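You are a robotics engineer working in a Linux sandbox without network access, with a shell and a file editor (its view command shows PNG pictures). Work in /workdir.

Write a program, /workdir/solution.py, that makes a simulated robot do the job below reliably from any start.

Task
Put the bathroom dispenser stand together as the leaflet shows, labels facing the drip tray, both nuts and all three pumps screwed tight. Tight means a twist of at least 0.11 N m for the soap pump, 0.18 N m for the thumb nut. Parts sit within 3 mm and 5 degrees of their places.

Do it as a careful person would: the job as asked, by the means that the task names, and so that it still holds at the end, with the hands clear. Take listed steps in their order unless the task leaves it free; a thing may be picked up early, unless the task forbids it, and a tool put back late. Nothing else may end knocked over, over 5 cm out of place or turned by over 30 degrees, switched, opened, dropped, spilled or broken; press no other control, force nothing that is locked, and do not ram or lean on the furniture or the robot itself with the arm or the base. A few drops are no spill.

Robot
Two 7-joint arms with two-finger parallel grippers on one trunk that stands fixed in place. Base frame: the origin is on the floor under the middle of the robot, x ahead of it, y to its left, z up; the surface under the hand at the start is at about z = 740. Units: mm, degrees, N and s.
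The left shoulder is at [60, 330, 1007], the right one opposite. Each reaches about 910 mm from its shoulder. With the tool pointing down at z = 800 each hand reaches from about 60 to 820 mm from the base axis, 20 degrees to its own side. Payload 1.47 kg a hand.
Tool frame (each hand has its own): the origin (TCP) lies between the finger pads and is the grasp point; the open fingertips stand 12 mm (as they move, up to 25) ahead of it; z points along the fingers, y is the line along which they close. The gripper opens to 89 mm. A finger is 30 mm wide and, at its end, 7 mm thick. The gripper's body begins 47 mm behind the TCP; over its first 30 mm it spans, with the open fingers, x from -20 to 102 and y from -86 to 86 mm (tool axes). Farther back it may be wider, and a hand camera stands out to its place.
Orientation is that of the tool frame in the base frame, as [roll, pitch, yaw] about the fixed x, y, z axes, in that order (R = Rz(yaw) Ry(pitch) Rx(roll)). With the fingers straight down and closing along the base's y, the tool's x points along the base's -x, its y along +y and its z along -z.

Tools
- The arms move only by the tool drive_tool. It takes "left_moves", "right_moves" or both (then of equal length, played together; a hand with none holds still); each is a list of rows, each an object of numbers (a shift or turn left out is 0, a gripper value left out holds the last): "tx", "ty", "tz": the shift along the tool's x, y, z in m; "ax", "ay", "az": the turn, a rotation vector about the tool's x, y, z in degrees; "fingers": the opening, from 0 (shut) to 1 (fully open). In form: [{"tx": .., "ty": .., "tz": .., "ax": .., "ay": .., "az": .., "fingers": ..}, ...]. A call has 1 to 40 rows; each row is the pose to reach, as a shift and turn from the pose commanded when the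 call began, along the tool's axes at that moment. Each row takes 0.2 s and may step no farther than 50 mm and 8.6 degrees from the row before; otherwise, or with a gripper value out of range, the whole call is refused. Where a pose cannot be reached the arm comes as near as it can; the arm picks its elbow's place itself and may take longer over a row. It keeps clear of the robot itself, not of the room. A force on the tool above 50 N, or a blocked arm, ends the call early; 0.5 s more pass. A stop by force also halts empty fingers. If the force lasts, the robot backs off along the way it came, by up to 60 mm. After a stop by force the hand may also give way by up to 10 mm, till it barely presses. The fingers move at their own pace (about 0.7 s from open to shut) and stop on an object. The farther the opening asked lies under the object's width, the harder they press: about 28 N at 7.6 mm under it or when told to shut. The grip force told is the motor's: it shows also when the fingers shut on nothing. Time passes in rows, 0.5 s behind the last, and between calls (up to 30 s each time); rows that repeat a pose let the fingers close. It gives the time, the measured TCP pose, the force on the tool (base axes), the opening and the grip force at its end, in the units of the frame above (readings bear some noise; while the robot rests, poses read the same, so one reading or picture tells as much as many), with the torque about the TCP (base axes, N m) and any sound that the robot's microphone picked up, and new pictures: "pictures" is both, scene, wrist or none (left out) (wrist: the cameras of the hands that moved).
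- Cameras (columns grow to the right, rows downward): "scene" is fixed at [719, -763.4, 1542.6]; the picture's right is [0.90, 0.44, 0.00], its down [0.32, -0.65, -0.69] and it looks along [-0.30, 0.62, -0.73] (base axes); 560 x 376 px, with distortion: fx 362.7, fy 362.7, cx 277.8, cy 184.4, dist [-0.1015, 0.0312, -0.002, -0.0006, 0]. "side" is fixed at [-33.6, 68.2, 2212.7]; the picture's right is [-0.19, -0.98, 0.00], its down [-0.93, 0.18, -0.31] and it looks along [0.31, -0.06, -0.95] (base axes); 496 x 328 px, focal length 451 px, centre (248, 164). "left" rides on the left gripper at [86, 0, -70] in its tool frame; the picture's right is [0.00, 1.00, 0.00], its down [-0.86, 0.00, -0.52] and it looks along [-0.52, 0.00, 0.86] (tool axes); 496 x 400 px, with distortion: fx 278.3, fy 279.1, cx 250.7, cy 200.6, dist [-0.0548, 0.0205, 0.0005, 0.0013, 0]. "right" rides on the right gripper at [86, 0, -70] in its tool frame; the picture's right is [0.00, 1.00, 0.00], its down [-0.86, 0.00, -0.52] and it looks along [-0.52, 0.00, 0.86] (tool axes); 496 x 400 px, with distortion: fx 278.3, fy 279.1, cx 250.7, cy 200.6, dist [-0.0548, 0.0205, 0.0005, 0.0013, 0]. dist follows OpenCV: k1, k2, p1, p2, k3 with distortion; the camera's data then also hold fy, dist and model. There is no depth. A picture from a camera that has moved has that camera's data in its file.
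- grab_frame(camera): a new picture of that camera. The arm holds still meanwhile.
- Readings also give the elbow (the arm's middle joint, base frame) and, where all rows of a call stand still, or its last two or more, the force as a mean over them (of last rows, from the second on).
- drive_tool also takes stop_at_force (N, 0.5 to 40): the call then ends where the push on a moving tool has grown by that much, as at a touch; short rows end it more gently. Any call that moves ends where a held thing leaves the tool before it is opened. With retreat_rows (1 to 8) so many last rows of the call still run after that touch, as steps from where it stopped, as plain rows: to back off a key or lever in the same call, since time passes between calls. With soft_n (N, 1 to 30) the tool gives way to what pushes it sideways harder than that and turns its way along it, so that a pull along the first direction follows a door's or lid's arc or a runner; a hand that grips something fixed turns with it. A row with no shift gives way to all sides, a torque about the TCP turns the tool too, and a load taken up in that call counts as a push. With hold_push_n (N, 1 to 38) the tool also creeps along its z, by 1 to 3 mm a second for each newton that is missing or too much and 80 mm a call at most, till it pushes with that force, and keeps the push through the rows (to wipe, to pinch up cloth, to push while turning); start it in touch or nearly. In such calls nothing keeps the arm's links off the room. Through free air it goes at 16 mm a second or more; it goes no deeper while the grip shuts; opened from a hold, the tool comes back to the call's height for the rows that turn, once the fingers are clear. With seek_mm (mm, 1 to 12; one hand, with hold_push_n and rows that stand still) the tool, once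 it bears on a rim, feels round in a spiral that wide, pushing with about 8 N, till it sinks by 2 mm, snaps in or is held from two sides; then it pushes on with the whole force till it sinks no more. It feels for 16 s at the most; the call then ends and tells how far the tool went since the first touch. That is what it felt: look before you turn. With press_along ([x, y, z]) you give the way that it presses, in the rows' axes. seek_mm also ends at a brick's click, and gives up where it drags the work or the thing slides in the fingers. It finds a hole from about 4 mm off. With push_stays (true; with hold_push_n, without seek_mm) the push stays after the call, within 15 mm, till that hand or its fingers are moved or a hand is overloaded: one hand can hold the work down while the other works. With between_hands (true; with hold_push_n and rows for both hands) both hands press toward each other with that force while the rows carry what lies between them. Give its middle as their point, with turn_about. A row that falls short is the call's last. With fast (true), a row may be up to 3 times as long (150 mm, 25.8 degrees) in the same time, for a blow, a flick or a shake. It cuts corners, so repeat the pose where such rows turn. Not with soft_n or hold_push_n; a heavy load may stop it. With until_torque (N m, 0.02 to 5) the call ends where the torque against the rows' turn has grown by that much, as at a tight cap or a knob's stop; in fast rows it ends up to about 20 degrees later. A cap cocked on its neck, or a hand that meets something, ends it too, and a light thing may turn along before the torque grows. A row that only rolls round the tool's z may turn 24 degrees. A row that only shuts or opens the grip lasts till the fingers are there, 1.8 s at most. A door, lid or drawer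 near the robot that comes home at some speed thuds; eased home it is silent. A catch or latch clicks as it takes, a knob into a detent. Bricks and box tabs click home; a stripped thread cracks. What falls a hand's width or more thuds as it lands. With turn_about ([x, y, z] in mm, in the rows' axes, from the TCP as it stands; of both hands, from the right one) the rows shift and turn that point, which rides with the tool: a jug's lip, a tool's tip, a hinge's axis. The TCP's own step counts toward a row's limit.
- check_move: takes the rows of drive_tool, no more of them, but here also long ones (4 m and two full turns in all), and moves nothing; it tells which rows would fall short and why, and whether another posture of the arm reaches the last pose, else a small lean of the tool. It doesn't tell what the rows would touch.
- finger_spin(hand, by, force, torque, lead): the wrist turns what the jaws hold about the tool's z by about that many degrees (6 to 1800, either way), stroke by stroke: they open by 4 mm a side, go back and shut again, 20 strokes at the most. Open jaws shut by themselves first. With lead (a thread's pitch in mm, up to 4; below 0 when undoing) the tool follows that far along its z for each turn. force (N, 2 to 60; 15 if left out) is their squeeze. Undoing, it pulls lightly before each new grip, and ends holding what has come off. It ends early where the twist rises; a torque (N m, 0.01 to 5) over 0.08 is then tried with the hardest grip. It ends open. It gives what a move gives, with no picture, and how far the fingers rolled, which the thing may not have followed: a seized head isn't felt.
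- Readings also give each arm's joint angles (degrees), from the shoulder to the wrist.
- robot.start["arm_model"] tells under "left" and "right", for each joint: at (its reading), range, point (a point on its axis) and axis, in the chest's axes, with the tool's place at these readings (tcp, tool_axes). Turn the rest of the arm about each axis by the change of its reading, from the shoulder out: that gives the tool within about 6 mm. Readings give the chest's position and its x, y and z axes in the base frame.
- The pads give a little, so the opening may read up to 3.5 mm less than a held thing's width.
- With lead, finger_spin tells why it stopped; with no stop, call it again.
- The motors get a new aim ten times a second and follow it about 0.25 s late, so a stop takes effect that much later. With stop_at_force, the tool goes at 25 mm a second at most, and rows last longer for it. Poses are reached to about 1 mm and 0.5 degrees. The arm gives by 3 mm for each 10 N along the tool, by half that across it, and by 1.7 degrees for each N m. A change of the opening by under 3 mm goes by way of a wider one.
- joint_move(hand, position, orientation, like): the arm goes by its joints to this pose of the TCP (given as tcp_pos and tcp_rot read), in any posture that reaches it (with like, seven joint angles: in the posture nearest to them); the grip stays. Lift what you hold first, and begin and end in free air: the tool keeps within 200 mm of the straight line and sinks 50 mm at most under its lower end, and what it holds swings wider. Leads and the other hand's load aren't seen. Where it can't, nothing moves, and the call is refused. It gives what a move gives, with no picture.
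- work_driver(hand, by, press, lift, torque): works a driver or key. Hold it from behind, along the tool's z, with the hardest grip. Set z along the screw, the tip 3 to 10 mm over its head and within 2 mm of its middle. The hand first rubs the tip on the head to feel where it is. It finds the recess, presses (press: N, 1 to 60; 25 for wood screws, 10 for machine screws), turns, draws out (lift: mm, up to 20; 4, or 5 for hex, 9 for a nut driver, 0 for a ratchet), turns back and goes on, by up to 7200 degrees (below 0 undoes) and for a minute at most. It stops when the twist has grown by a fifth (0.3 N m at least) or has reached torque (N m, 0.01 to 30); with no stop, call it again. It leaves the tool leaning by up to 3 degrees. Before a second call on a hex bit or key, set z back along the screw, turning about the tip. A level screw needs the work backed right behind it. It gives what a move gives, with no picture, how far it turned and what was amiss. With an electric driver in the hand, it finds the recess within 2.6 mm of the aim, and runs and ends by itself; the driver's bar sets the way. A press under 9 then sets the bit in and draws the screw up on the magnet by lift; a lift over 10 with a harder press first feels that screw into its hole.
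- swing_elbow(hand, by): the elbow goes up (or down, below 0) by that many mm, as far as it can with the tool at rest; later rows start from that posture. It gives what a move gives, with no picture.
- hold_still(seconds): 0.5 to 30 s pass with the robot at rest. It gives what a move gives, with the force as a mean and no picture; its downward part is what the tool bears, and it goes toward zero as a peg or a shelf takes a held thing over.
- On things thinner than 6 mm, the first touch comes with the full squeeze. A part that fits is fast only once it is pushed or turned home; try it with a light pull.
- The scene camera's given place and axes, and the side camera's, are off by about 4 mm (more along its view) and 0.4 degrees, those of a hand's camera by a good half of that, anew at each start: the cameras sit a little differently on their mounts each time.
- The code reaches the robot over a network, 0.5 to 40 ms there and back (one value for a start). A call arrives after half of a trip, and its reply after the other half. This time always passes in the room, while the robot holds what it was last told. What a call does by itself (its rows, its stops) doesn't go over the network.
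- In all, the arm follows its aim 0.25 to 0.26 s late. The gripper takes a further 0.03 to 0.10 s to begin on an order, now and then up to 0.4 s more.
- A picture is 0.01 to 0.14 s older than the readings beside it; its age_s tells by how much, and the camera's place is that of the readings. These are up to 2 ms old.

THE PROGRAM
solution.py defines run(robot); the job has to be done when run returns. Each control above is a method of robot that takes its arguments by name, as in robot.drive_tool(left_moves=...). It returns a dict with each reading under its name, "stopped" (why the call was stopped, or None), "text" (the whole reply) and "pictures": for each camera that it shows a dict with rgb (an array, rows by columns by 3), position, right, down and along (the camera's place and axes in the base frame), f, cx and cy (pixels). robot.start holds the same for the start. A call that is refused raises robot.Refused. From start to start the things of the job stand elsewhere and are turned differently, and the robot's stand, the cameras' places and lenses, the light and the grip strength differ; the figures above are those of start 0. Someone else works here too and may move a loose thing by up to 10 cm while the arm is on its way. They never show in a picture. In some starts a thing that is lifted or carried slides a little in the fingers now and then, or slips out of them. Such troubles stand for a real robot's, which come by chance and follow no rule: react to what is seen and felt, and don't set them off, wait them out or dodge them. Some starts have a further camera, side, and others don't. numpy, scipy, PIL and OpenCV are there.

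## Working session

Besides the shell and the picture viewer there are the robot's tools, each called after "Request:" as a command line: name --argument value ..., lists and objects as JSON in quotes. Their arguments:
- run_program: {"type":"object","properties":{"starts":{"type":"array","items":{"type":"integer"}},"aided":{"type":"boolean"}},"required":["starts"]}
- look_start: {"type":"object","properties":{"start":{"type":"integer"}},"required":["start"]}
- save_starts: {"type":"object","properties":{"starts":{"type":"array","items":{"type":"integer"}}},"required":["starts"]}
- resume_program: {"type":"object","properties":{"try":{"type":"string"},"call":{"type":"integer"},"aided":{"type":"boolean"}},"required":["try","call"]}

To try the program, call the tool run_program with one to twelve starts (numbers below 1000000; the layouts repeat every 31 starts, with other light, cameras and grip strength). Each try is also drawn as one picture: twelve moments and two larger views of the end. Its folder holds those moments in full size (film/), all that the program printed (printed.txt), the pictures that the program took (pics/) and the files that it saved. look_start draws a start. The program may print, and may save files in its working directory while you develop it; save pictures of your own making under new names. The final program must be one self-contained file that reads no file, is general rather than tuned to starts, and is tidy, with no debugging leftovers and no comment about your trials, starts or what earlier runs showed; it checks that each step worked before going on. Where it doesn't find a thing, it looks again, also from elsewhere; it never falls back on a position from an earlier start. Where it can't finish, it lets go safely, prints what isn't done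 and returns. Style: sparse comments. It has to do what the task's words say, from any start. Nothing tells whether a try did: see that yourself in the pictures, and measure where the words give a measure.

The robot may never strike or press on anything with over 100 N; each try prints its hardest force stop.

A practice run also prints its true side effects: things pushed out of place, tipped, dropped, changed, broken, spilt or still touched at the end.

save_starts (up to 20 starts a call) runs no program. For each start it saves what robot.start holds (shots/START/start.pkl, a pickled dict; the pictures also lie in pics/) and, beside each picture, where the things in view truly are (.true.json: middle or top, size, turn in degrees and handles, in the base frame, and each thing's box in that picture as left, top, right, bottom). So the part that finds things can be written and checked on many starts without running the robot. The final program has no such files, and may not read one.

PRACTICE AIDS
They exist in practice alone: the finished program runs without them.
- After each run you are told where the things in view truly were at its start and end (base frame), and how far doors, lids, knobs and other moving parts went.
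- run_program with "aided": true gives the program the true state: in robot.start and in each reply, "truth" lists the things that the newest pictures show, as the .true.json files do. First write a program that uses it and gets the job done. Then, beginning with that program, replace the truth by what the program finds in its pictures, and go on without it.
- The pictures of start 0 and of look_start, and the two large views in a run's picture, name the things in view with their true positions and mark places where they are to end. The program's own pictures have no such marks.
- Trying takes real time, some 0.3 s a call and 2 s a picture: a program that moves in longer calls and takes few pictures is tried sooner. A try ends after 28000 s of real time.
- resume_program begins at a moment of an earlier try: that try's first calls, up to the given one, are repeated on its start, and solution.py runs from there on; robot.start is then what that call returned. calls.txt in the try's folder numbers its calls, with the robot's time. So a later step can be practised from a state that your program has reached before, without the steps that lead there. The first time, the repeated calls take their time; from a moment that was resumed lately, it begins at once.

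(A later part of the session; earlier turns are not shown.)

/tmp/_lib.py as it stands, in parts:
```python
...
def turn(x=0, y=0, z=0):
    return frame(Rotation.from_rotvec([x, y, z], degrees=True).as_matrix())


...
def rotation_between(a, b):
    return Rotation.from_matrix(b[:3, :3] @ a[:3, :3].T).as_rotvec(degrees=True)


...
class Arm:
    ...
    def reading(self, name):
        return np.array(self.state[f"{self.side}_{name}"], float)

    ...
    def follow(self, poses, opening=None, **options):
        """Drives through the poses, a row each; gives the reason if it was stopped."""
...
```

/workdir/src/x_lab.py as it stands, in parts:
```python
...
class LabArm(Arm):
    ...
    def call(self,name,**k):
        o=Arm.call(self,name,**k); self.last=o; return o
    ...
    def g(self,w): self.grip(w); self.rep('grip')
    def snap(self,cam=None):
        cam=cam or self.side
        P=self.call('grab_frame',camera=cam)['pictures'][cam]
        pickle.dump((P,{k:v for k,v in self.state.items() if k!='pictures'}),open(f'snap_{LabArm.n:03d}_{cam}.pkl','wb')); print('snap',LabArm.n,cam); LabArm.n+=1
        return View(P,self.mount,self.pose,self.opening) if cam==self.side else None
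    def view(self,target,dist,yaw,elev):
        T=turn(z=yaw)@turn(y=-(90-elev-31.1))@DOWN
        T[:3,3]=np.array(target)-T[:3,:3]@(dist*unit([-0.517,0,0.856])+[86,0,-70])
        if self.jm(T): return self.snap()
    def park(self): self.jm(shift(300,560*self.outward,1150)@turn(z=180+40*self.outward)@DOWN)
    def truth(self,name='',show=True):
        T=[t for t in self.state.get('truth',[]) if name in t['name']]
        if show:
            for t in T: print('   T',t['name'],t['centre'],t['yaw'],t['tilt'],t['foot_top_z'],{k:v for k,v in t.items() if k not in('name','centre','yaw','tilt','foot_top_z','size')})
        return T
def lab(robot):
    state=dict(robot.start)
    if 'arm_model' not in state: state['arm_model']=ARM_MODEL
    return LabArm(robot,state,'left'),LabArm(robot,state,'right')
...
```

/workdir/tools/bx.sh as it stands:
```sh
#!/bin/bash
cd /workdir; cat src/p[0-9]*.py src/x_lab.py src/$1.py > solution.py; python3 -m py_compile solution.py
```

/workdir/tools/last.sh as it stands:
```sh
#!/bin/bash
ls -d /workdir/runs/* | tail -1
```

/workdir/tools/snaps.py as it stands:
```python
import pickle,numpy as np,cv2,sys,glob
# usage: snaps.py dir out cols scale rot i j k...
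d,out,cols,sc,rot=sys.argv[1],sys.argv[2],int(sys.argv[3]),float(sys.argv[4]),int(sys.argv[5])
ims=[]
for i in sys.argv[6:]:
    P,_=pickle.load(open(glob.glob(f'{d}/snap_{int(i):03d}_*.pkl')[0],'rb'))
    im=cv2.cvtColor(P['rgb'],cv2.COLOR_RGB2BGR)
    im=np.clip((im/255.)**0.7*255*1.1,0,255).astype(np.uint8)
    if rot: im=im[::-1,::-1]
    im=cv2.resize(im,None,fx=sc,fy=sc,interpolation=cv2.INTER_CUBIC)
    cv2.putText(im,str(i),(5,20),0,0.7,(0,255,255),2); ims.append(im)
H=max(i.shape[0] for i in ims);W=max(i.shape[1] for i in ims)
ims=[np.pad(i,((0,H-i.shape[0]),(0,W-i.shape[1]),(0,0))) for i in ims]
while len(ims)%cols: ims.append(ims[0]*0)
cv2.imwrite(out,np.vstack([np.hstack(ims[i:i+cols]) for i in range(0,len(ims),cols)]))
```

Request:
resume_program --try "runs/015_start29" --call 237 --aided true

```text
start 29: the program ran to its end; ended at 508 s after 64 calls; force stops 0; side effects: none; picture: runs/016_start29/film.png
truly, at the start (base frame, mm): dispenser stand middle [480.0, -104.0, 803.0], turned -85.0 degrees; shampoo bottle middle [395.0, 117.0, 798.0], turned -71.0 degrees; conditioner bottle middle [476.0, 238.0, 798.0], turned -136.0 degrees; body wash bottle middle [369.0, -166.0, 798.0], turned -7.0 degrees; lock bar middle [595.0, 262.0, 757.0], turned -86.0 degrees; drip tray middle [404.0, -509.0, 748.0], turned -75.0 degrees; soap pump middle [621.0, -19.0, 752.0], turned -8.0 degrees; soap pump middle [385.0, -297.0, 758.0], turned 133.0 degrees; soap pump middle [785.0, -349.0, 758.0], turned -75.0 degrees; thumb nut middle [590.0, -85.0, 749.0], turned 93.0 degrees; thumb nut middle [309.0, -340.0, 749.0], turned 140.0 degrees
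truly, at the end (base frame, mm): dispenser stand middle [479.0, -104.0, 803.0], turned -85.0 degrees; shampoo bottle middle [496.0, -32.0, 810.0], turned -85.0 degrees; conditioner bottle middle [501.0, -101.0, 810.0], turned -85.0 degrees; body wash bottle middle [508.0, -172.0, 810.0], turned -84.0 degrees; lock bar middle [501.0, -101.0, 851.0], turned -85.0 degrees; drip tray middle [449.0, -107.0, 760.0], turned -85.0 degrees; soap pump middle [621.0, -19.0, 752.0], turned -8.0 degrees; soap pump middle [498.0, -174.0, 845.0], turned -77.0 degrees; soap pump middle [785.0, -349.0, 758.0], turned -75.0 degrees; thumb nut middle [590.0, -85.0, 749.0], turned 93.0 degrees; thumb nut middle [513.0, -227.0, 863.0], turned -102.0 degrees; pump holder middle [648.0, -445.0, 779.0], turned -69.0 degrees
grip [ 508.2 -171.3  887.1]  q[  15    6    4  123   -1   50 -167] F[-0.2  0.1 -0.5] T[0.01, 0.0, 0.0] w32.1 g27.4  stops so far: 2, the hardest at 66 N
[(-58.0, 0, [798.0, 899.0])]
484.0 [ 508.4 -170.8  886.7] 48 [-0.4 -0.2  3.6] [-0.04, 0.06, 0.03] 32.1 [(-106.0, 0, [797.0, 898.0])] None
485.1 [ 508.8 -170.4  886.3] 48 [-0.9  0.4  4.2] [-0.01, 0.1, 0.06] 32.1 [(-154.0, 0, [797.0, 898.0])] None
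486.1 [ 508.8 -170.5  885.9] 48 [ 1.4 -0.4  3.3] [-0.08, 0.05, 0.03] 32.1 [(158.0, 0, [796.0, 898.0])] None
487.1 [ 508.7 -171.4  885.6] 48 [0.6 0.9 3.2] [-0.03, 0.02, 0.02] 31.6 [(110.0, 0, [796.0, 897.0])] None
488.2 [ 508.6 -171.4  885.2] 48 [-2.5 -1.7  4.7] [-0.08, 0.08, 0.05] 31.6 [(61.0, 0, [796.0, 897.0])] None
489.4 [ 508.4 -171.3  884.8] 48 [-0.5 -0.6  2.3] [0.04, 0.02, -0.02] 31.6 [(14.0, 0, [795.0, 897.0])] None
490.5 [ 508.2 -171.2  884.4] 48 [-1.9 -1.   3.5] [0.0, 0.11, 0.01] 31.6 [(-34.0, 0, [795.0, 896.0])] None
491.4 r grip [ 507.9 -171.1  883.3]  q[ 31   7 -12 123   2  50 167] F[-0.3 -0.2 -0.5] T[-0.02, 0.0, 0.04] w45.8 g0.0  stops so far: 2, the hardest at 66 N
[(-34.0, 0, [795.0, 896.0])] -753.9026167658412
492.4 r go [ 506.9 -170.2  929.1] err [-1.3  1.  -0.3] [ 0.1 -0.3  0. ] q[ 31   3 -12 120   1  57 168] F[ 0.1 -0.1  0.5] T[-0.02, 0.0, -0.02] w45.8 g0.0  stops so far: 2, the hardest at 66 N
503.3 r grip [ 507.6 -171.6  884.2]  q[ 22   7  -3 123   0  50 -62] F[ 0.4 -0.6  0.9] T[0.02, 0.02, 0.02] w32.1 g27.8  stops so far: 2, the hardest at 66 N
[(-34.0, 0, [795.0, 896.0])]
504.6 [ 507.9 -171.3  884. ] 43 [-0.4 -1.3  0.7] [0.0, -0.07, -0.01] 32.1 [(-77.0, 1, [795.0, 896.0])] stopped in row 2 (right hand): the torque grew by the amount asked; the commanded pose is now the measured one
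505.5 r grip [ 507.9 -171.3  884. ]  q[ 24   7  -4 123   0  50 -18] F[-0.5 -0.3  0.3] T[0.01, 0.03, -0.01] w45.9 g0.1  stops so far: 2, the hardest at 66 N
[(-77.0, 0, [795.0, 896.0])] -797.2027266903018
506.7 r go [ 506.5 -172.4  943.8] err [-1.4 -1.1 -0.2] [-0.2  0.2  0. ] q[ 24   2  -4 118   0  60 -18] F[0.3 0.2 0.1] T[0.0, 0.01, 0.0] w45.9 g0.1  stops so far: 2, the hardest at 66 N
508.4 r jm [ 557.8 -199.4  955.1] err [-0.1 -0.1 -0.4] [0.2 0.1 0.2] q[ 8 25  0 85 15 89 35] F[-0.2 -0.1  0.3] T[0.0, -0.02, 0.02] w45.9 g0.1  stops so far: 2, the hardest at 66 N
snap 0 right
   T soap pump [621.0, -19.0, 752.0] -8.0 90 [728.0, 777.0] {}
   T soap pump [498.0, -174.0, 845.0] -77.0 0 [795.0, 896.0] {}
   T soap pump [785.0, -349.0, 758.0] -75.0 102 [726.0, 791.0] {}
```

```bash
cd /workdir; cat runs/016_start29/printed.txt | cut -c1-170 | sed 's/stops so far.*//' | head -24; python3 tools/snaps.py runs/016_start29 view/a.png 1 2 1 0
```

```text
463.4 r grip [ 508.9 -171.8  889.8]  q[  10    7    9  122   -1   51 -168] F[ 0.5  0.6 -0.1] T[-0.02, 0.02, 0.0] w32.1 g27.7  
[(-82.0, 1, [801.0, 902.0])]
464.5 [ 508.9 -171.5  889.1] 48 [-0.5 -0.2  5.2] [-0.08, 0.13, 0.03] 32.1 [(-130.0, 1, [800.0, 902.0])] None
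465.5 [ 508.7 -171.4  888.6] 48 [-1.5 -0.9  4.1] [-0.02, 0.27, 0.03] 32.1 [(-178.0, 0, [800.0, 901.0])] None
466.6 [ 508.6 -170.8  888.2] 48 [-0.9  1.6  3.8] [0.17, 0.1, 0.05] 32.1 [(134.0, 0, [799.0, 900.0])] None
467.6 [ 508.9 -171.   887.8] 48 [-2.1  1.3  3.9] [0.01, 0.04, 0.03] 32.1 [(85.0, 0, [799.0, 900.0])] None
468.6 [ 508.8 -171.3  887.5] 48 [-2.   1.1  2.1] [0.03, 0.05, -0.02] 32.1 [(38.0, 0, [798.0, 900.0])] None
469.7 [ 508.8 -171.6  887.2] 48 [0.2 1.3 2.2] [0.01, 0.01, 0.01] 32.1 [(-10.0, 0, [798.0, 899.0])] None
470.7 [ 509.1 -171.6  886.7] 48 [0.1 0.6 3.3] [-0.04, 0.04, 0.04] 32.1 [(-58.0, 0, [798.0, 899.0])] None
471.7 r grip [ 509.  -171.7  885. ]  q[ 27   7  -8 123   1  50 166] F[0.8 0.2 0. ] T[-0.03, -0.03, 0.03] w46.0 g0.0  
[(-58.0, 0, [798.0, 899.0])] -418.10195313307594
472.7 r go [ 508.5 -171.1  931.5] err [-0.6  0.5 -0.2] [-0.  -0.1 -0. ] q[ 27   3  -8 119   1  58 167] F[-0.4  0.4  0.1] T[0.01, -0.02, 0.01] w46.0 g0.0  
483.0 r grip [ 508.2 -171.3  887.1]  q[  15    6    4  123   -1   50 -167] F[-0.2  0.1 -0.5] T[0.01, 0.0, 0.0] w32.1 g27.4  
[(-58.0, 0, [798.0, 899.0])]
484.0 [ 508.4 -170.8  886.7] 48 [-0.4 -0.2  3.6] [-0.04, 0.06, 0.03] 32.1 [(-106.0, 0, [797.0, 898.0])] None
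485.1 [ 508.8 -170.4  886.3] 48 [-0.9  0.4  4.2] [-0.01, 0.1, 0.06] 32.1 [(-154.0, 0, [797.0, 898.0])] None
486.1 [ 508.8 -170.5  885.9] 48 [ 1.4 -0.4  3.3] [-0.08, 0.05, 0.03] 32.1 [(158.0, 0, [796.0, 898.0])] None
487.1 [ 508.7 -171.4  885.6] 48 [0.6 0.9 3.2] [-0.03, 0.02, 0.02] 31.6 [(110.0, 0, [796.0, 897.0])] None
488.2 [ 508.6 -171.4  885.2] 48 [-2.5 -1.7  4.7] [-0.08, 0.08, 0.05] 31.6 [(61.0, 0, [796.0, 897.0])] None
489.4 [ 508.4 -171.3  884.8] 48 [-0.5 -0.6  2.3] [0.04, 0.02, -0.02] 31.6 [(14.0, 0, [795.0, 897.0])] None
490.5 [ 508.2 -171.2  884.4] 48 [-1.9 -1.   3.5] [0.0, 0.11, 0.01] 31.6 [(-34.0, 0, [795.0, 896.0])] None
491.4 r grip [ 507.9 -171.1  883.3]  q[ 31   7 -12 123   2  50 167] F[-0.3 -0.2 -0.5] T[-0.02, 0.0, 0.04] w45.8 g0.0  
[(-34.0, 0, [795.0, 896.0])] -753.9026167658412
492.4 r go [ 506.9 -170.2  929.1] err [-1.3  1.  -0.3] [ 0.1 -0.3  0. ] q[ 31   3 -12 120   1  57 168] F[ 0.1 -0.1  0.5] T[-0.02, 0.0, -0.02] w45.8 g0.0  
```

View /workdir/view/a.png

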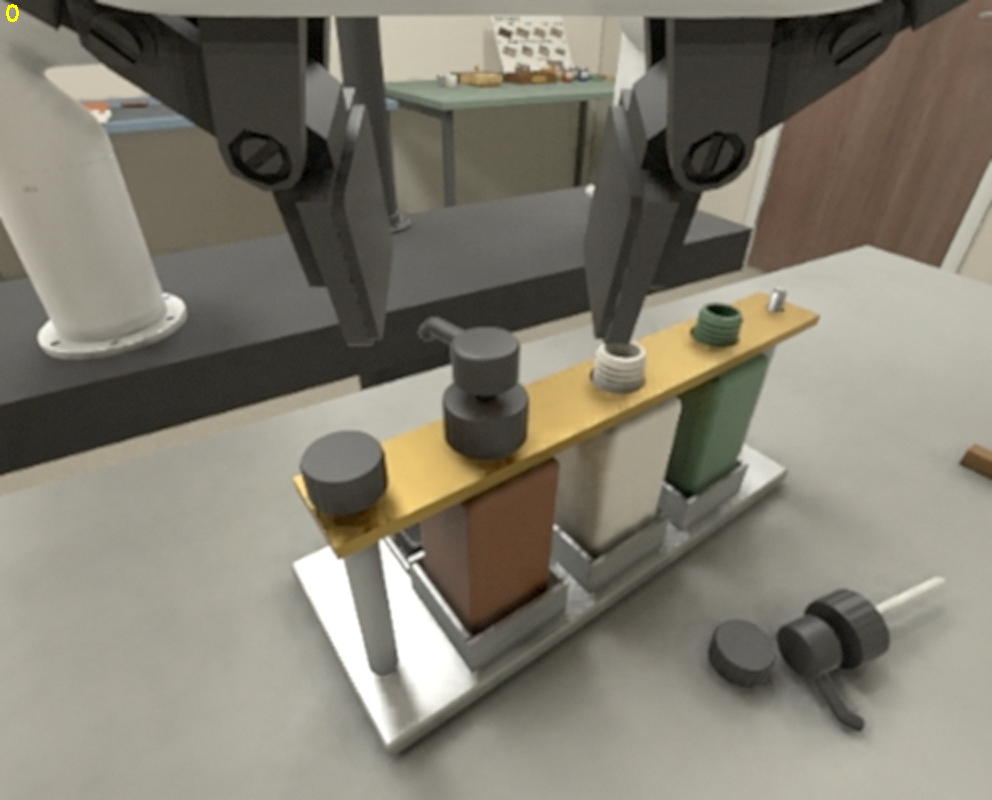

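```bash
cd /workdir; tail -14 runs/016_start29/calls.txt | tr '\n' ';'; cat > src/e11.py <<'EOF'
def run(robot):
    L,R=lab(robot)
    def tr():
        R.call('grab_frame',camera='right'); T=[t for t in R.truth('',False) if abs(t['centre'][1]+171)<30]
        return [(t['yaw'],t['tilt'],t['foot_top_z'][0]) for t in T]
    a=R.pose
    def step(d,pic=False):
        R.follow([R.aim@turn(z=d)]*4)
        extra=[l for l in R.last['text'].split('\n') if l and not l.startswith(('time_s','left_','right_','chest','stops so'))]
        print(round(-rotation_between(a,R.pose)[2],1),round(-rotation_between(a,R.aim)[2],1),R.state['right_torque'],R.reading('ft_force'),tr() if pic else '',extra)
        return R.state['right_torque'][2]
    step(15); step(15,True)
    print(R.last.keys())
    for i in range(20):
        t=step(1.5,i%3==0)
        if t>.2: break
    print(R.last['text'])
    R.g(46); R.g(0)
    for i in range(8): step(-1,i==7)
    for i in range(25):
        t=step(3,i%4==0)
    R.g(46)
EOF
tools/bx.sh e11
```

```text
288 499.2 s drive_tool;289 500.0 s drive_tool;290 500.7 s drive_tool;291 501.4 s drive_tool;292 502.1 s drive_tool;293 503.3 s drive_tool;294 503.3 s grab_frame;295 504.6 s drive_tool;296 504.6 s grab_frame;297 505.5 s drive_tool;298 505.5 s grab_frame;299 506.7 s drive_tool;300 508.4 s joint_move;301 508.5 s grab_frame;
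```

Request:
resume_program --try "runs/016_start29" --call 294 --aided true

```text
start 29: the program ran to its end; ended at 567 s after 61 calls; force stops 0; side effects: none; picture: runs/017_start29/film.png
truly, at the start (base frame, mm): dispenser stand middle [480.0, -104.0, 803.0], turned -85.0 degrees; shampoo bottle middle [395.0, 117.0, 798.0], turned -71.0 degrees; conditioner bottle middle [476.0, 238.0, 798.0], turned -136.0 degrees; body wash bottle middle [369.0, -166.0, 798.0], turned -7.0 degrees; lock bar middle [595.0, 262.0, 757.0], turned -86.0 degrees; drip tray middle [404.0, -509.0, 748.0], turned -75.0 degrees; soap pump middle [621.0, -19.0, 752.0], turned -8.0 degrees; soap pump middle [385.0, -297.0, 758.0], turned 133.0 degrees; soap pump middle [785.0, -349.0, 758.0], turned -75.0 degrees; thumb nut middle [590.0, -85.0, 749.0], turned 93.0 degrees; thumb nut middle [309.0, -340.0, 749.0], turned 140.0 degrees
truly, at the end (base frame, mm): dispenser stand middle [480.0, -104.0, 803.0], turned -85.0 degrees; shampoo bottle middle [496.0, -32.0, 810.0], turned -85.0 degrees; conditioner bottle middle [501.0, -101.0, 810.0], turned -85.0 degrees; body wash bottle middle [508.0, -171.0, 810.0], turned -88.0 degrees; lock bar middle [501.0, -101.0, 851.0], turned -85.0 degrees; drip tray middle [449.0, -107.0, 760.0], turned -85.0 degrees; soap pump middle [621.0, -19.0, 752.0], turned -8.0 degrees; soap pump middle [498.0, -172.0, 845.0], turned -86.0 degrees; soap pump middle [785.0, -349.0, 758.0], turned -75.0 degrees; thumb nut middle [590.0, -85.0, 749.0], turned 93.0 degrees; thumb nut middle [513.0, -227.0, 863.0], turned -102.0 degrees; pump holder middle [648.0, -445.0, 779.0], turned -69.0 degrees
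t joints allow a turn about the tool's z of: [180.0, -170.0]"]
60.7 61.0 [0.03, 0.04, 0.22] [-1.7  2.  -1.7]  ["right joints allow a turn about the tool's z of: [180.0, -170.0]"]
63.4 64.0 [-0.04, 0.0, 0.42] [-0.2  0.  -0.4] [(-89.0, 0, 752.0), (-86.0, 0, 795.0)] ["right joints allow a turn about the tool's z of: [170.0, -180.0]"]
66.3 67.0 [0.01, 0.06, 0.4] [-3.   1.5  0.4]  ["right joints allow a turn about the tool's z of: [170.0, -180.0]"]
69.4 70.0 [0.01, 0.02, 0.4] [-0.7  0.5  0.3]  ["right joints allow a turn about the tool's z of: [170.0, -180.0]"]
72.2 73.0 [0.11, 0.02, 0.41] [-1.1  2.3  2.1]  ["right joints allow a turn about the tool's z of: [160.0, -190.0]"]
75.5 76.0 [0.06, 0.0, 0.28] [-1.   2.   2.5] [(-89.0, 0, 752.0), (-86.0, 0, 794.0)] ["right joints allow a turn about the tool's z of: [160.0, -190.0]"]
78.4 79.0 [0.07, -0.01, 0.34] [-1.6  2.   1.7]  ["right joints allow a turn about the tool's z of: [160.0, -190.0]"]
81.7 82.0 [-0.05, 0.07, 0.21] [-2.3  1.8  0.1]  ["right joints allow a turn about the tool's z of: [150.0, -190.0]"]
84.7 85.0 [-0.03, -0.04, 0.22] [0.3 0.1 2.5]  ["right joints allow a turn about the tool's z of: [150.0, -200.0]"]
87.8 88.0 [-0.04, 0.01, 0.2] [0.4 0.5 2.5] [(-89.0, 0, 752.0), (-86.0, 0, 794.0)] ["right joints allow a turn about the tool's z of: [150.0, -200.0]"]
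90.7 91.0 [0.08, 0.01, 0.25] [-0.9  2.7  2. ]  ["right joints allow a turn about the tool's z of: [150.0, -200.0]"]
93.0 94.0 [0.02, 0.06, 0.48] [-0.7  1.4  0.5]  ["right joints allow a turn about the tool's z of: [140.0, -210.0]"]
96.3 97.0 [0.07, 0.03, 0.43] [ 0.6  2.4 -0.1]  ["right joints allow a turn about the tool's z of: [140.0, -210.0]"]
99.6 100.0 [-0.03, -0.01, 0.38] [0.3 0.6 3.1] [(-89.0, 0, 752.0), (-86.0, 0, 794.0)] ["right joints allow a turn about the tool's z of: [140.0, -210.0]"]
102.2 103.0 [-0.02, -0.02, 0.37] [-0.5  0.6 -0.2]  ["right joints allow a turn about the tool's z of: [130.0, -220.0]"]
105.4 106.0 [0.0, 0.01, 0.34] [ 0.5  0.  -0.6]  ["right joints allow a turn about the tool's z of: [130.0, -220.0]"]
108.4 109.0 [0.1, 0.01, 0.35] [-0.7  2.2 -0.8]  ["right joints allow a turn about the tool's z of: [130.0, -220.0]"]
111.5 112.0 [0.0, -0.03, 0.25] [ 0.2  1.7 -0.1] [(-89.0, 0, 752.0), (-86.0, 0, 794.0)] ["right joints allow a turn about the tool's z of: [120.0, -220.0]"]
567.3 r grip [ 508.6 -172.4  885.7]  q[ 27   7  -8 123   1  50  49] F[-0.1  0.9  0.1] T[0.02, 0.03, -0.02] w46.0 g0.1  stops so far: 2, the hardest at 66 N
```

```bash
cd /workdir; cat $(tools/last.sh)/printed.txt | cut -c1-260
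```

```text
15.3 15.0 [-0.04, 0.24, 0.04] [-2.6 -0.1  0. ]  ["right joints allow a turn about the tool's z of: [220.0, -130.0]"]
30.0 30.0 [0.15, 0.27, 0.07] [-2.5  0.9  0.5] [(-88.0, 0, 752.0), (-64.0, 0, 795.0)] ["right joints allow a turn about the tool's z of: [210.0, -140.0]"]
dict_keys(['stopped', 'text', 'taken', 'truth', 'pictures'])
31.5 31.5 [0.09, 0.04, 0.01] [ 1.4  2.5 -3.1] [(-88.0, 0, 753.0), (-66.0, 0, 796.0)] ["right joints allow a turn about the tool's z of: [210.0, -140.0]"]
32.9 33.0 [0.14, 0.17, 0.04] [-1.6  0.5  0.3]  ["right joints allow a turn about the tool's z of: [200.0, -150.0]"]
34.4 34.5 [0.14, 0.17, 0.07] [-1.3  2.4  0.6]  ["right joints allow a turn about the tool's z of: [200.0, -150.0]"]
35.9 36.0 [0.13, 0.12, 0.12] [-0.4  1.   0.2] [(-89.0, 0, 753.0), (-70.0, 0, 796.0)] ["right joints allow a turn about the tool's z of: [200.0, -150.0]"]
37.1 37.5 [0.13, 0.04, 0.12] [-0.1  1.6  0.8]  ["right joints allow a turn about the tool's z of: [200.0, -150.0]"]
38.9 39.0 [0.21, 0.1, 0.16] [-1.2  2.8 -0.1]  ["right joints allow a turn about the tool's z of: [200.0, -150.0]"]
40.2 40.5 [0.1, 0.23, 0.14] [-1.6  1.  -0.1] [(-89.0, 0, 753.0), (-74.0, 0, 796.0)] ["right joints allow a turn about the tool's z of: [200.0, -150.0]"]
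42.1 42.0 [0.17, 0.17, 0.15] [-2.   1.3 -0.3]  ["right joints allow a turn about the tool's z of: [190.0, -150.0]"]
43.3 43.5 [0.07, 0.08, 0.1] [-1.3  0.4 -1.1]  ["right joints allow a turn about the tool's z of: [190.0, -160.0]"]
44.5 45.0 [-0.03, 0.1, 0.23] [-1.1 -0.7 -0.4] [(-88.0, 0, 753.0), (-79.0, 0, 796.0)] ["right joints allow a turn about the tool's z of: [190.0, -160.0]"]
taken
521.1 r grip [ 508.4 -171.4  886.1]  q[ 24   7  -5 123   0  51 -17] F[ 0.1  0.6 -0.7] T[0.0, 0.0, -0.02] w46.2 g0.1  stops so far: 2, the hardest at 66 N
522.3 r grip [ 508.3 -171.4  886.1]  q[ 24   7  -5 123   0  51 -17] F[-0.2  0.3  0.4] T[-0.03, 0.02, 0.01] w31.6 g27.6  stops so far: 2, the hardest at 66 N
44.1 44.0 [-0.04, 0.0, -0.02] [-0.2  0.3  3.5]  ["right joints allow a turn about the tool's z of: [190.0, -160.0]"]
43.1 43.0 [-0.05, 0.02, -0.05] [-1.1  0.   3.1]  ["right joints allow a turn about the tool's z of: [190.0, -160.0]"]
42.1 42.0 [-0.01, -0.05, -0.02] [-0.6  1.6  2.6]  ["right joints allow a turn about the tool's z of: [190.0, -150.0]"]
41.1 41.0 [-0.02, -0.04, -0.04] [-0.6  3.1  2.2]  ["right joints allow a turn about the tool's z of: [200.0, -150.0]"]
40.1 40.0 [-0.02, 0.01, -0.07] [-0.9  2.9  2.9]  ["right joints allow a turn about the tool's z of: [200.0, -150.0]"]
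39.3 39.0 [0.07, 0.04, -0.11] [-0.4  0.5  2.8]  ["right joints allow a turn about the tool's z of: [200.0, -150.0]"]
38.5 38.0 [0.03, 0.0, -0.1] [-1.3  1.5  3. ]  ["right joints allow a turn about the tool's z of: [200.0, -150.0]"]
37.2 37.0 [0.07, 0.06, -0.21] [-1.9  1.7  2.9] [(-81.0, 0, 752.0), (-70.0, 0, 795.0)] ["right joints allow a turn about the tool's z of: [200.0, -150.0]"]
39.9 40.0 [0.05, -0.03, 0.02] [0.4 2.4 2.4] [(-84.0, 1, 752.0), (-73.0, 1, 795.0)] ["right joints allow a turn about the tool's z of: [200.0, -150.0]"]
43.0 43.0 [-0.07, 0.01, 0.11] [-1.9  0.3  3.6]  ["right joints allow a turn about the tool's z of: [190.0, -160.0]"]
45.6 46.0 [0.02, 0.1, 0.21] [-1.6  2.   3.7]  ["right joints allow a turn about the tool's z of: [190.0, -160.0]"]
48.7 49.0 [0.01, -0.03, 0.21] [-1.   1.5  2.8]  ["right joints allow a turn about the tool's z of: [190.0, -160.0]"]
51.6 52.0 [0.04, 0.0, 0.2] [-1.   2.3  2.9] [(-88.0, 0, 752.0), (-85.0, 0, 795.0)] ["right joints allow a turn about the tool's z of: [180.0, -160.0]"]
54.4 55.0 [-0.01, 0.06, 0.25] [-1.5  1.6  0.4]  ["right joints allow a turn about the tool's z of: [180.0, -170.0]"]
57.9 58.0 [0.01, -0.03, 0.17] [-0.2 -0.2 -0.3]  ["right joints allow a turn about the tool's z of: [180.0, -170.0]"]
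60.7 61.0 [0.03, 0.04, 0.22] [-1.7  2.  -1.7]  ["right joints allow a turn about the tool's z of: [180.0, -170.0]"]
63.4 64.0 [-0.04, 0.0, 0.42] [-0.2  0.  -0.4] [(-89.0, 0, 752.0), (-86.0, 0, 795.0)] ["right joints allow a turn about the tool's z of: [170.0, -180.0]"]
66.3 67.0 [0.01, 0.06, 0.4] [-3.   1.5  0.4]  ["right joints allow a turn about the tool's z of: [170.0, -180.0]"]
69.4 70.0 [0.01, 0.02, 0.4] [-0.7  0.5  0.3]  ["right joints allow a turn about the tool's z of: [170.0, -180.0]"]
72.2 73.0 [0.11, 0.02, 0.41] [-1.1  2.3  2.1]  ["right joints allow a turn about the tool's z of: [160.0, -190.0]"]
75.5 76.0 [0.06, 0.0, 0.28] [-1.   2.   2.5] [(-89.0, 0, 752.0), (-86.0, 0, 794.0)] ["right joints allow a turn about the tool's z of: [160.0, -190.0]"]
78.4 79.0 [0.07, -0.01, 0.34] [-1.6  2.   1.7]  ["right joints allow a turn about the tool's z of: [160.0, -190.0]"]
81.7 82.0 [-0.05, 0.07, 0.21] [-2.3  1.8  0.1]  ["right joints allow a turn about the tool's z of: [150.0, -190.0]"]
84.7 85.0 [-0.03, -0.04, 0.22] [0.3 0.1 2.5]  ["right joints allow a turn about the tool's z of: [150.0, -200.0]"]
87.8 88.0 [-0.04, 0.01, 0.2] [0.4 0.5 2.5] [(-89.0, 0, 752.0), (-86.0, 0, 794.0)] ["right joints allow a turn about the tool's z of: [150.0, -200.0]"]
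90.7 91.0 [0.08, 0.01, 0.25] [-0.9  2.7  2. ]  ["right joints allow a turn about the tool's z of: [150.0, -200.0]"]
93.0 94.0 [0.02, 0.06, 0.48] [-0.7  1.4  0.5]  ["right joints allow a turn about the tool's z of: [140.0, -210.0]"]
96.3 97.0 [0.07, 0.03, 0.43] [ 0.6  2.4 -0.1]  ["right joints allow a turn about the tool's z of: [140.0, -210.0]"]
99.6 100.0 [-0.03, -0.01, 0.38] [0.3 0.6 3.1] [(-89.0, 0, 752.0), (-86.0, 0, 794.0)] ["right joints allow a turn about the tool's z of: [140.0, -210.0]"]
102.2 103.0 [-0.02, -0.02, 0.37] [-0.5  0.6 -0.2]  ["right joints allow a turn about the tool's z of: [130.0, -220.0]"]
105.4 106.0 [0.0, 0.01, 0.34] [ 0.5  0.  -0.6]  ["right joints allow a turn about the tool's z of: [130.0, -220.0]"]
108.4 109.0 [0.1, 0.01, 0.35] [-0.7  2.2 -0.8]  ["right joints allow a turn about the tool's z of: [130.0, -220.0]"]
111.5 112.0 [0.0, -0.03, 0.25] [ 0.2  1.7 -0.1] [(-89.0, 0, 752.0), (-86.0, 0, 794.0)] ["right joints allow a turn about the tool's z of: [120.0, -220.0]"]
567.3 r grip [ 508.6 -172.4  885.7]  q[ 27   7  -8 123   1  50  49] F[-0.1  0.9  0.1] T[0.02, 0.03, -0.02] w46.0 g0.1  stops so far: 2, the hardest at 66 N
```

View /workdir/view/lay0.png

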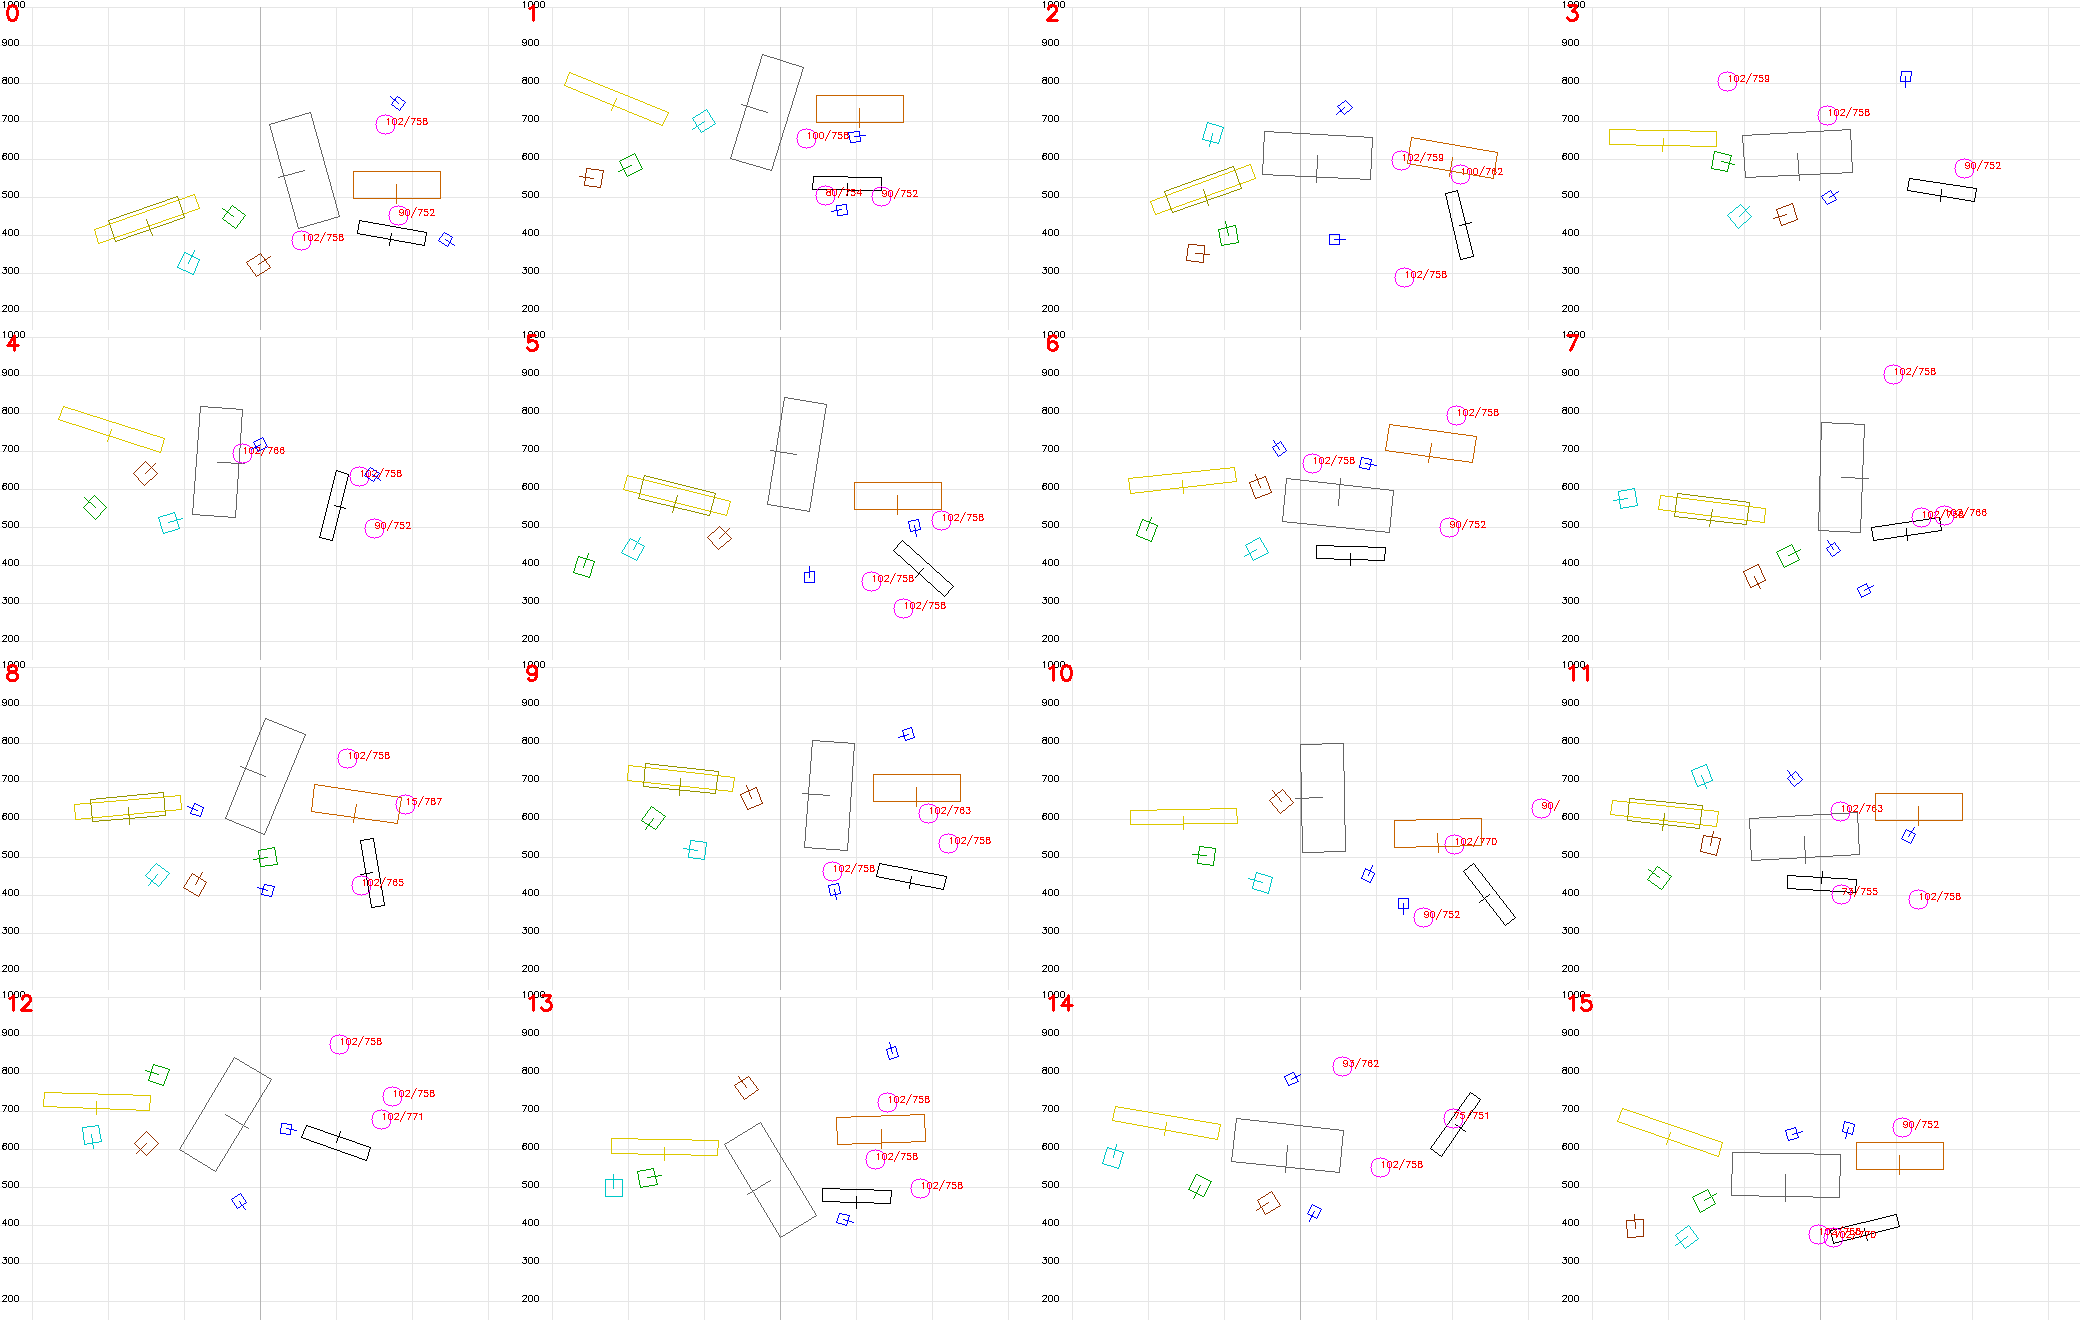

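View /workdir/view/lay1.png

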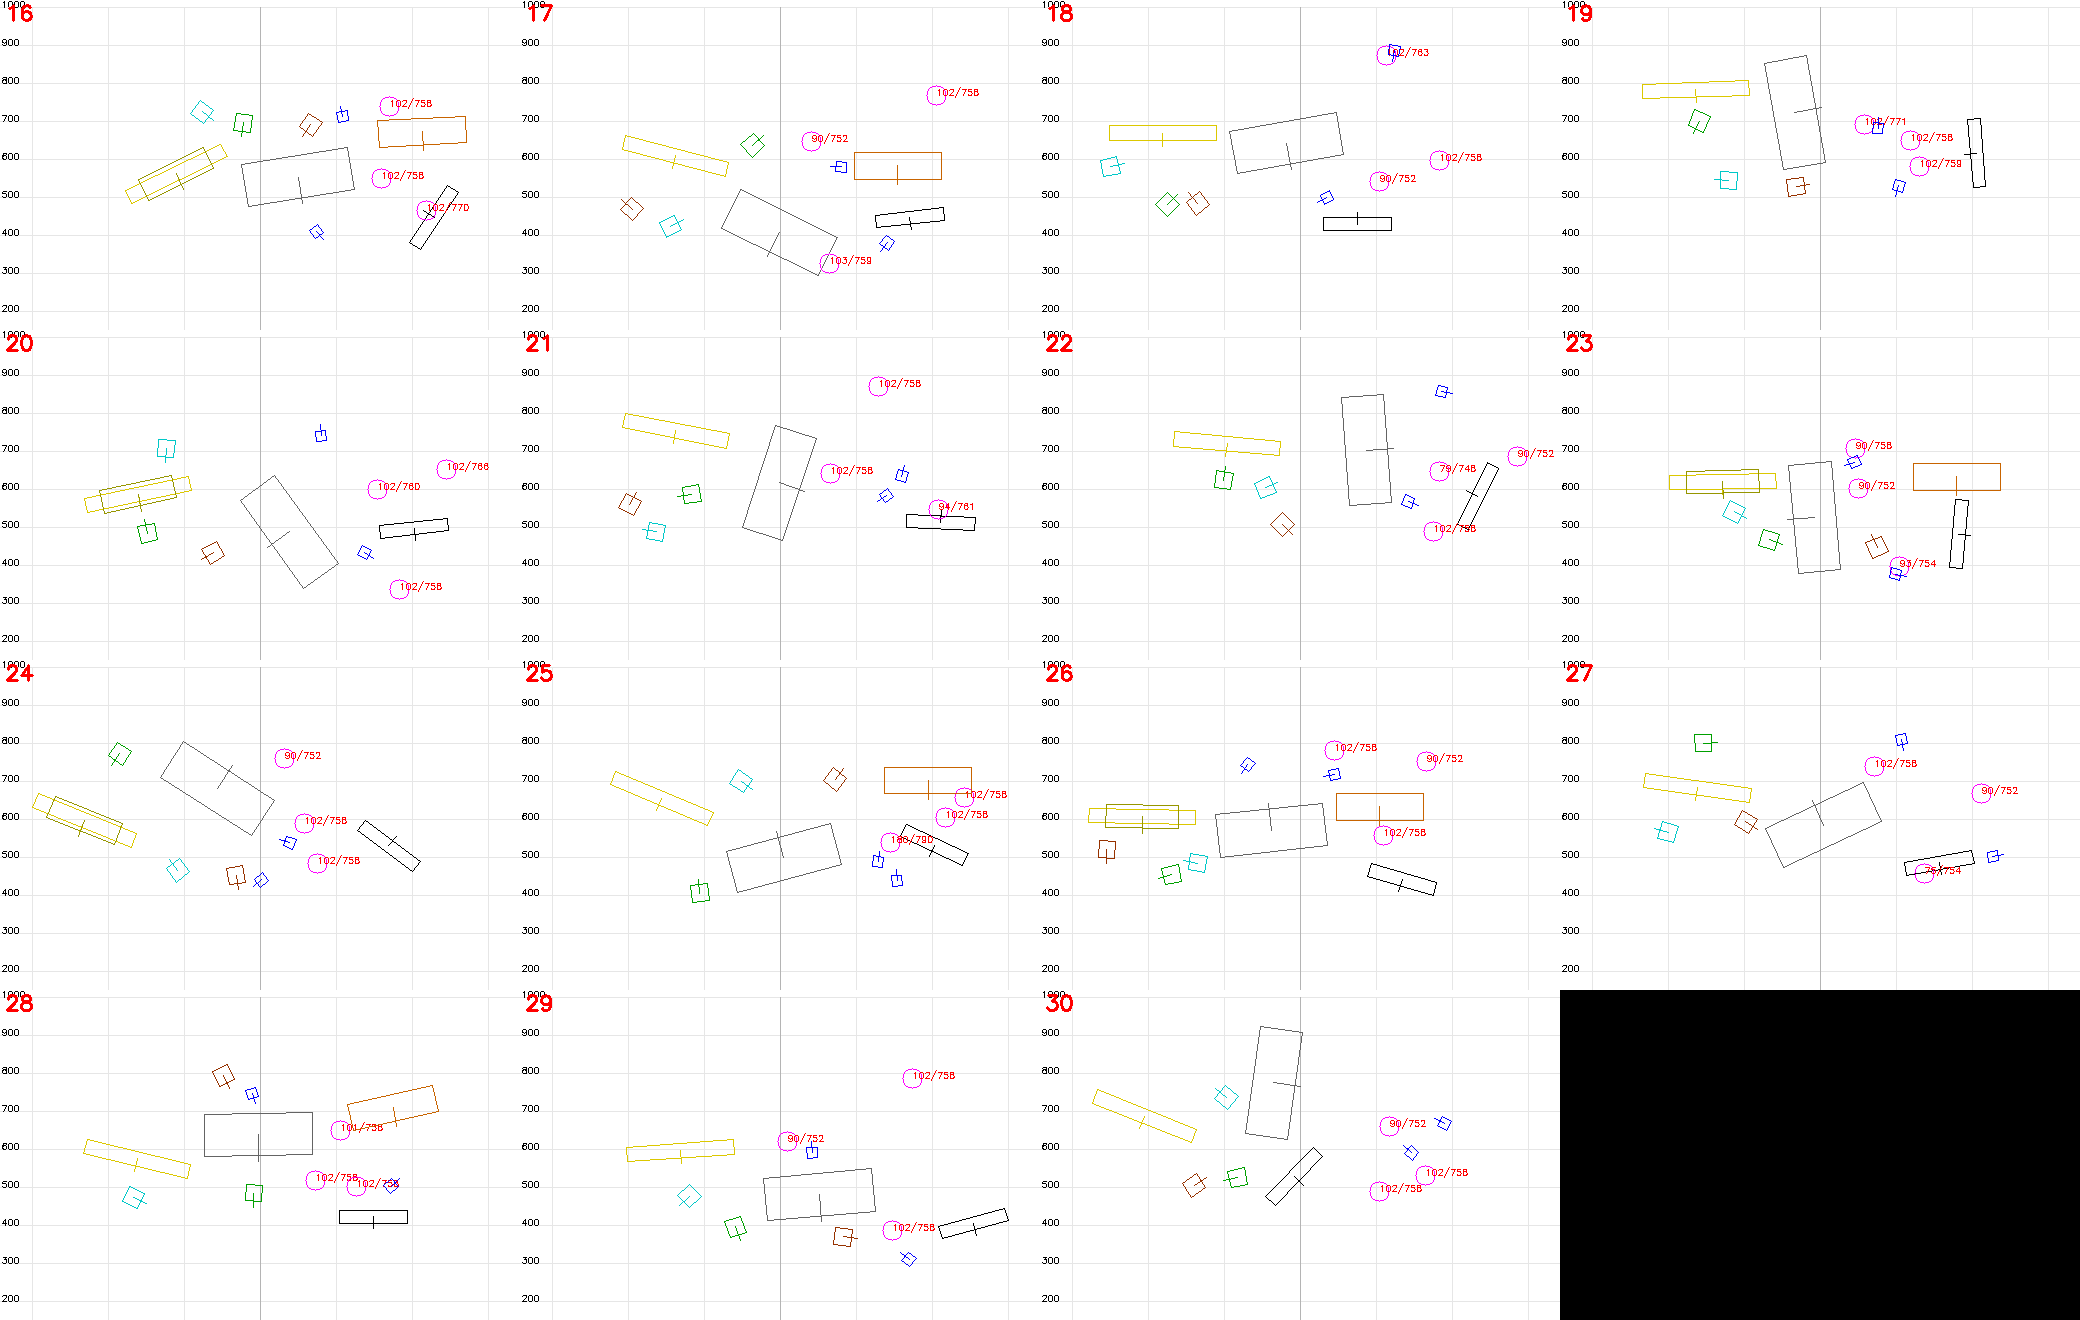

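```bash
cd /workdir; cat > src/e12.py <<'EOF'
def run(robot):
    L,R=lab(robot); LabArm.quiet=True
    import builtins; pr=builtins.print
    for c in('scene','side'):
        if c in robot.start['pictures']: pickle.dump((robot.start['pictures'][c],{k:v for k,v in L.state.items() if k!='pictures'}),open(f'snap_{20+(c=="side"):03d}_{c}.pkl','wb'))
    globals()['print']=lambda *a,**k: pr(*a,**k) if a[0]!='snap' else None
    L.call('drive_tool',left_moves=[{'fingers':0}],right_moves=[{'fingers':0}])
    L.park(); H=None
    for a in (R,L):
        for cx,cy in((440,130),(700,130),(700,430),(440,440)):
            a.view([cx,cy*a.outward,740],425,180,90)
            H=(a.truth('holder',False) or [H])[0]
        a.park()
    L.snap('scene')
    c=np.array(H['centre'])-[0,0,20]
    for yaw,el,d in((35,45,300),(-35,45,300),(150,62,280),(210,62,280)):
        try: R.view(c,d,yaw+H['yaw']+90,el)
        except Trouble as e: pr(e)
EOF
tools/bx.sh e12
```

```text
(no output)
```

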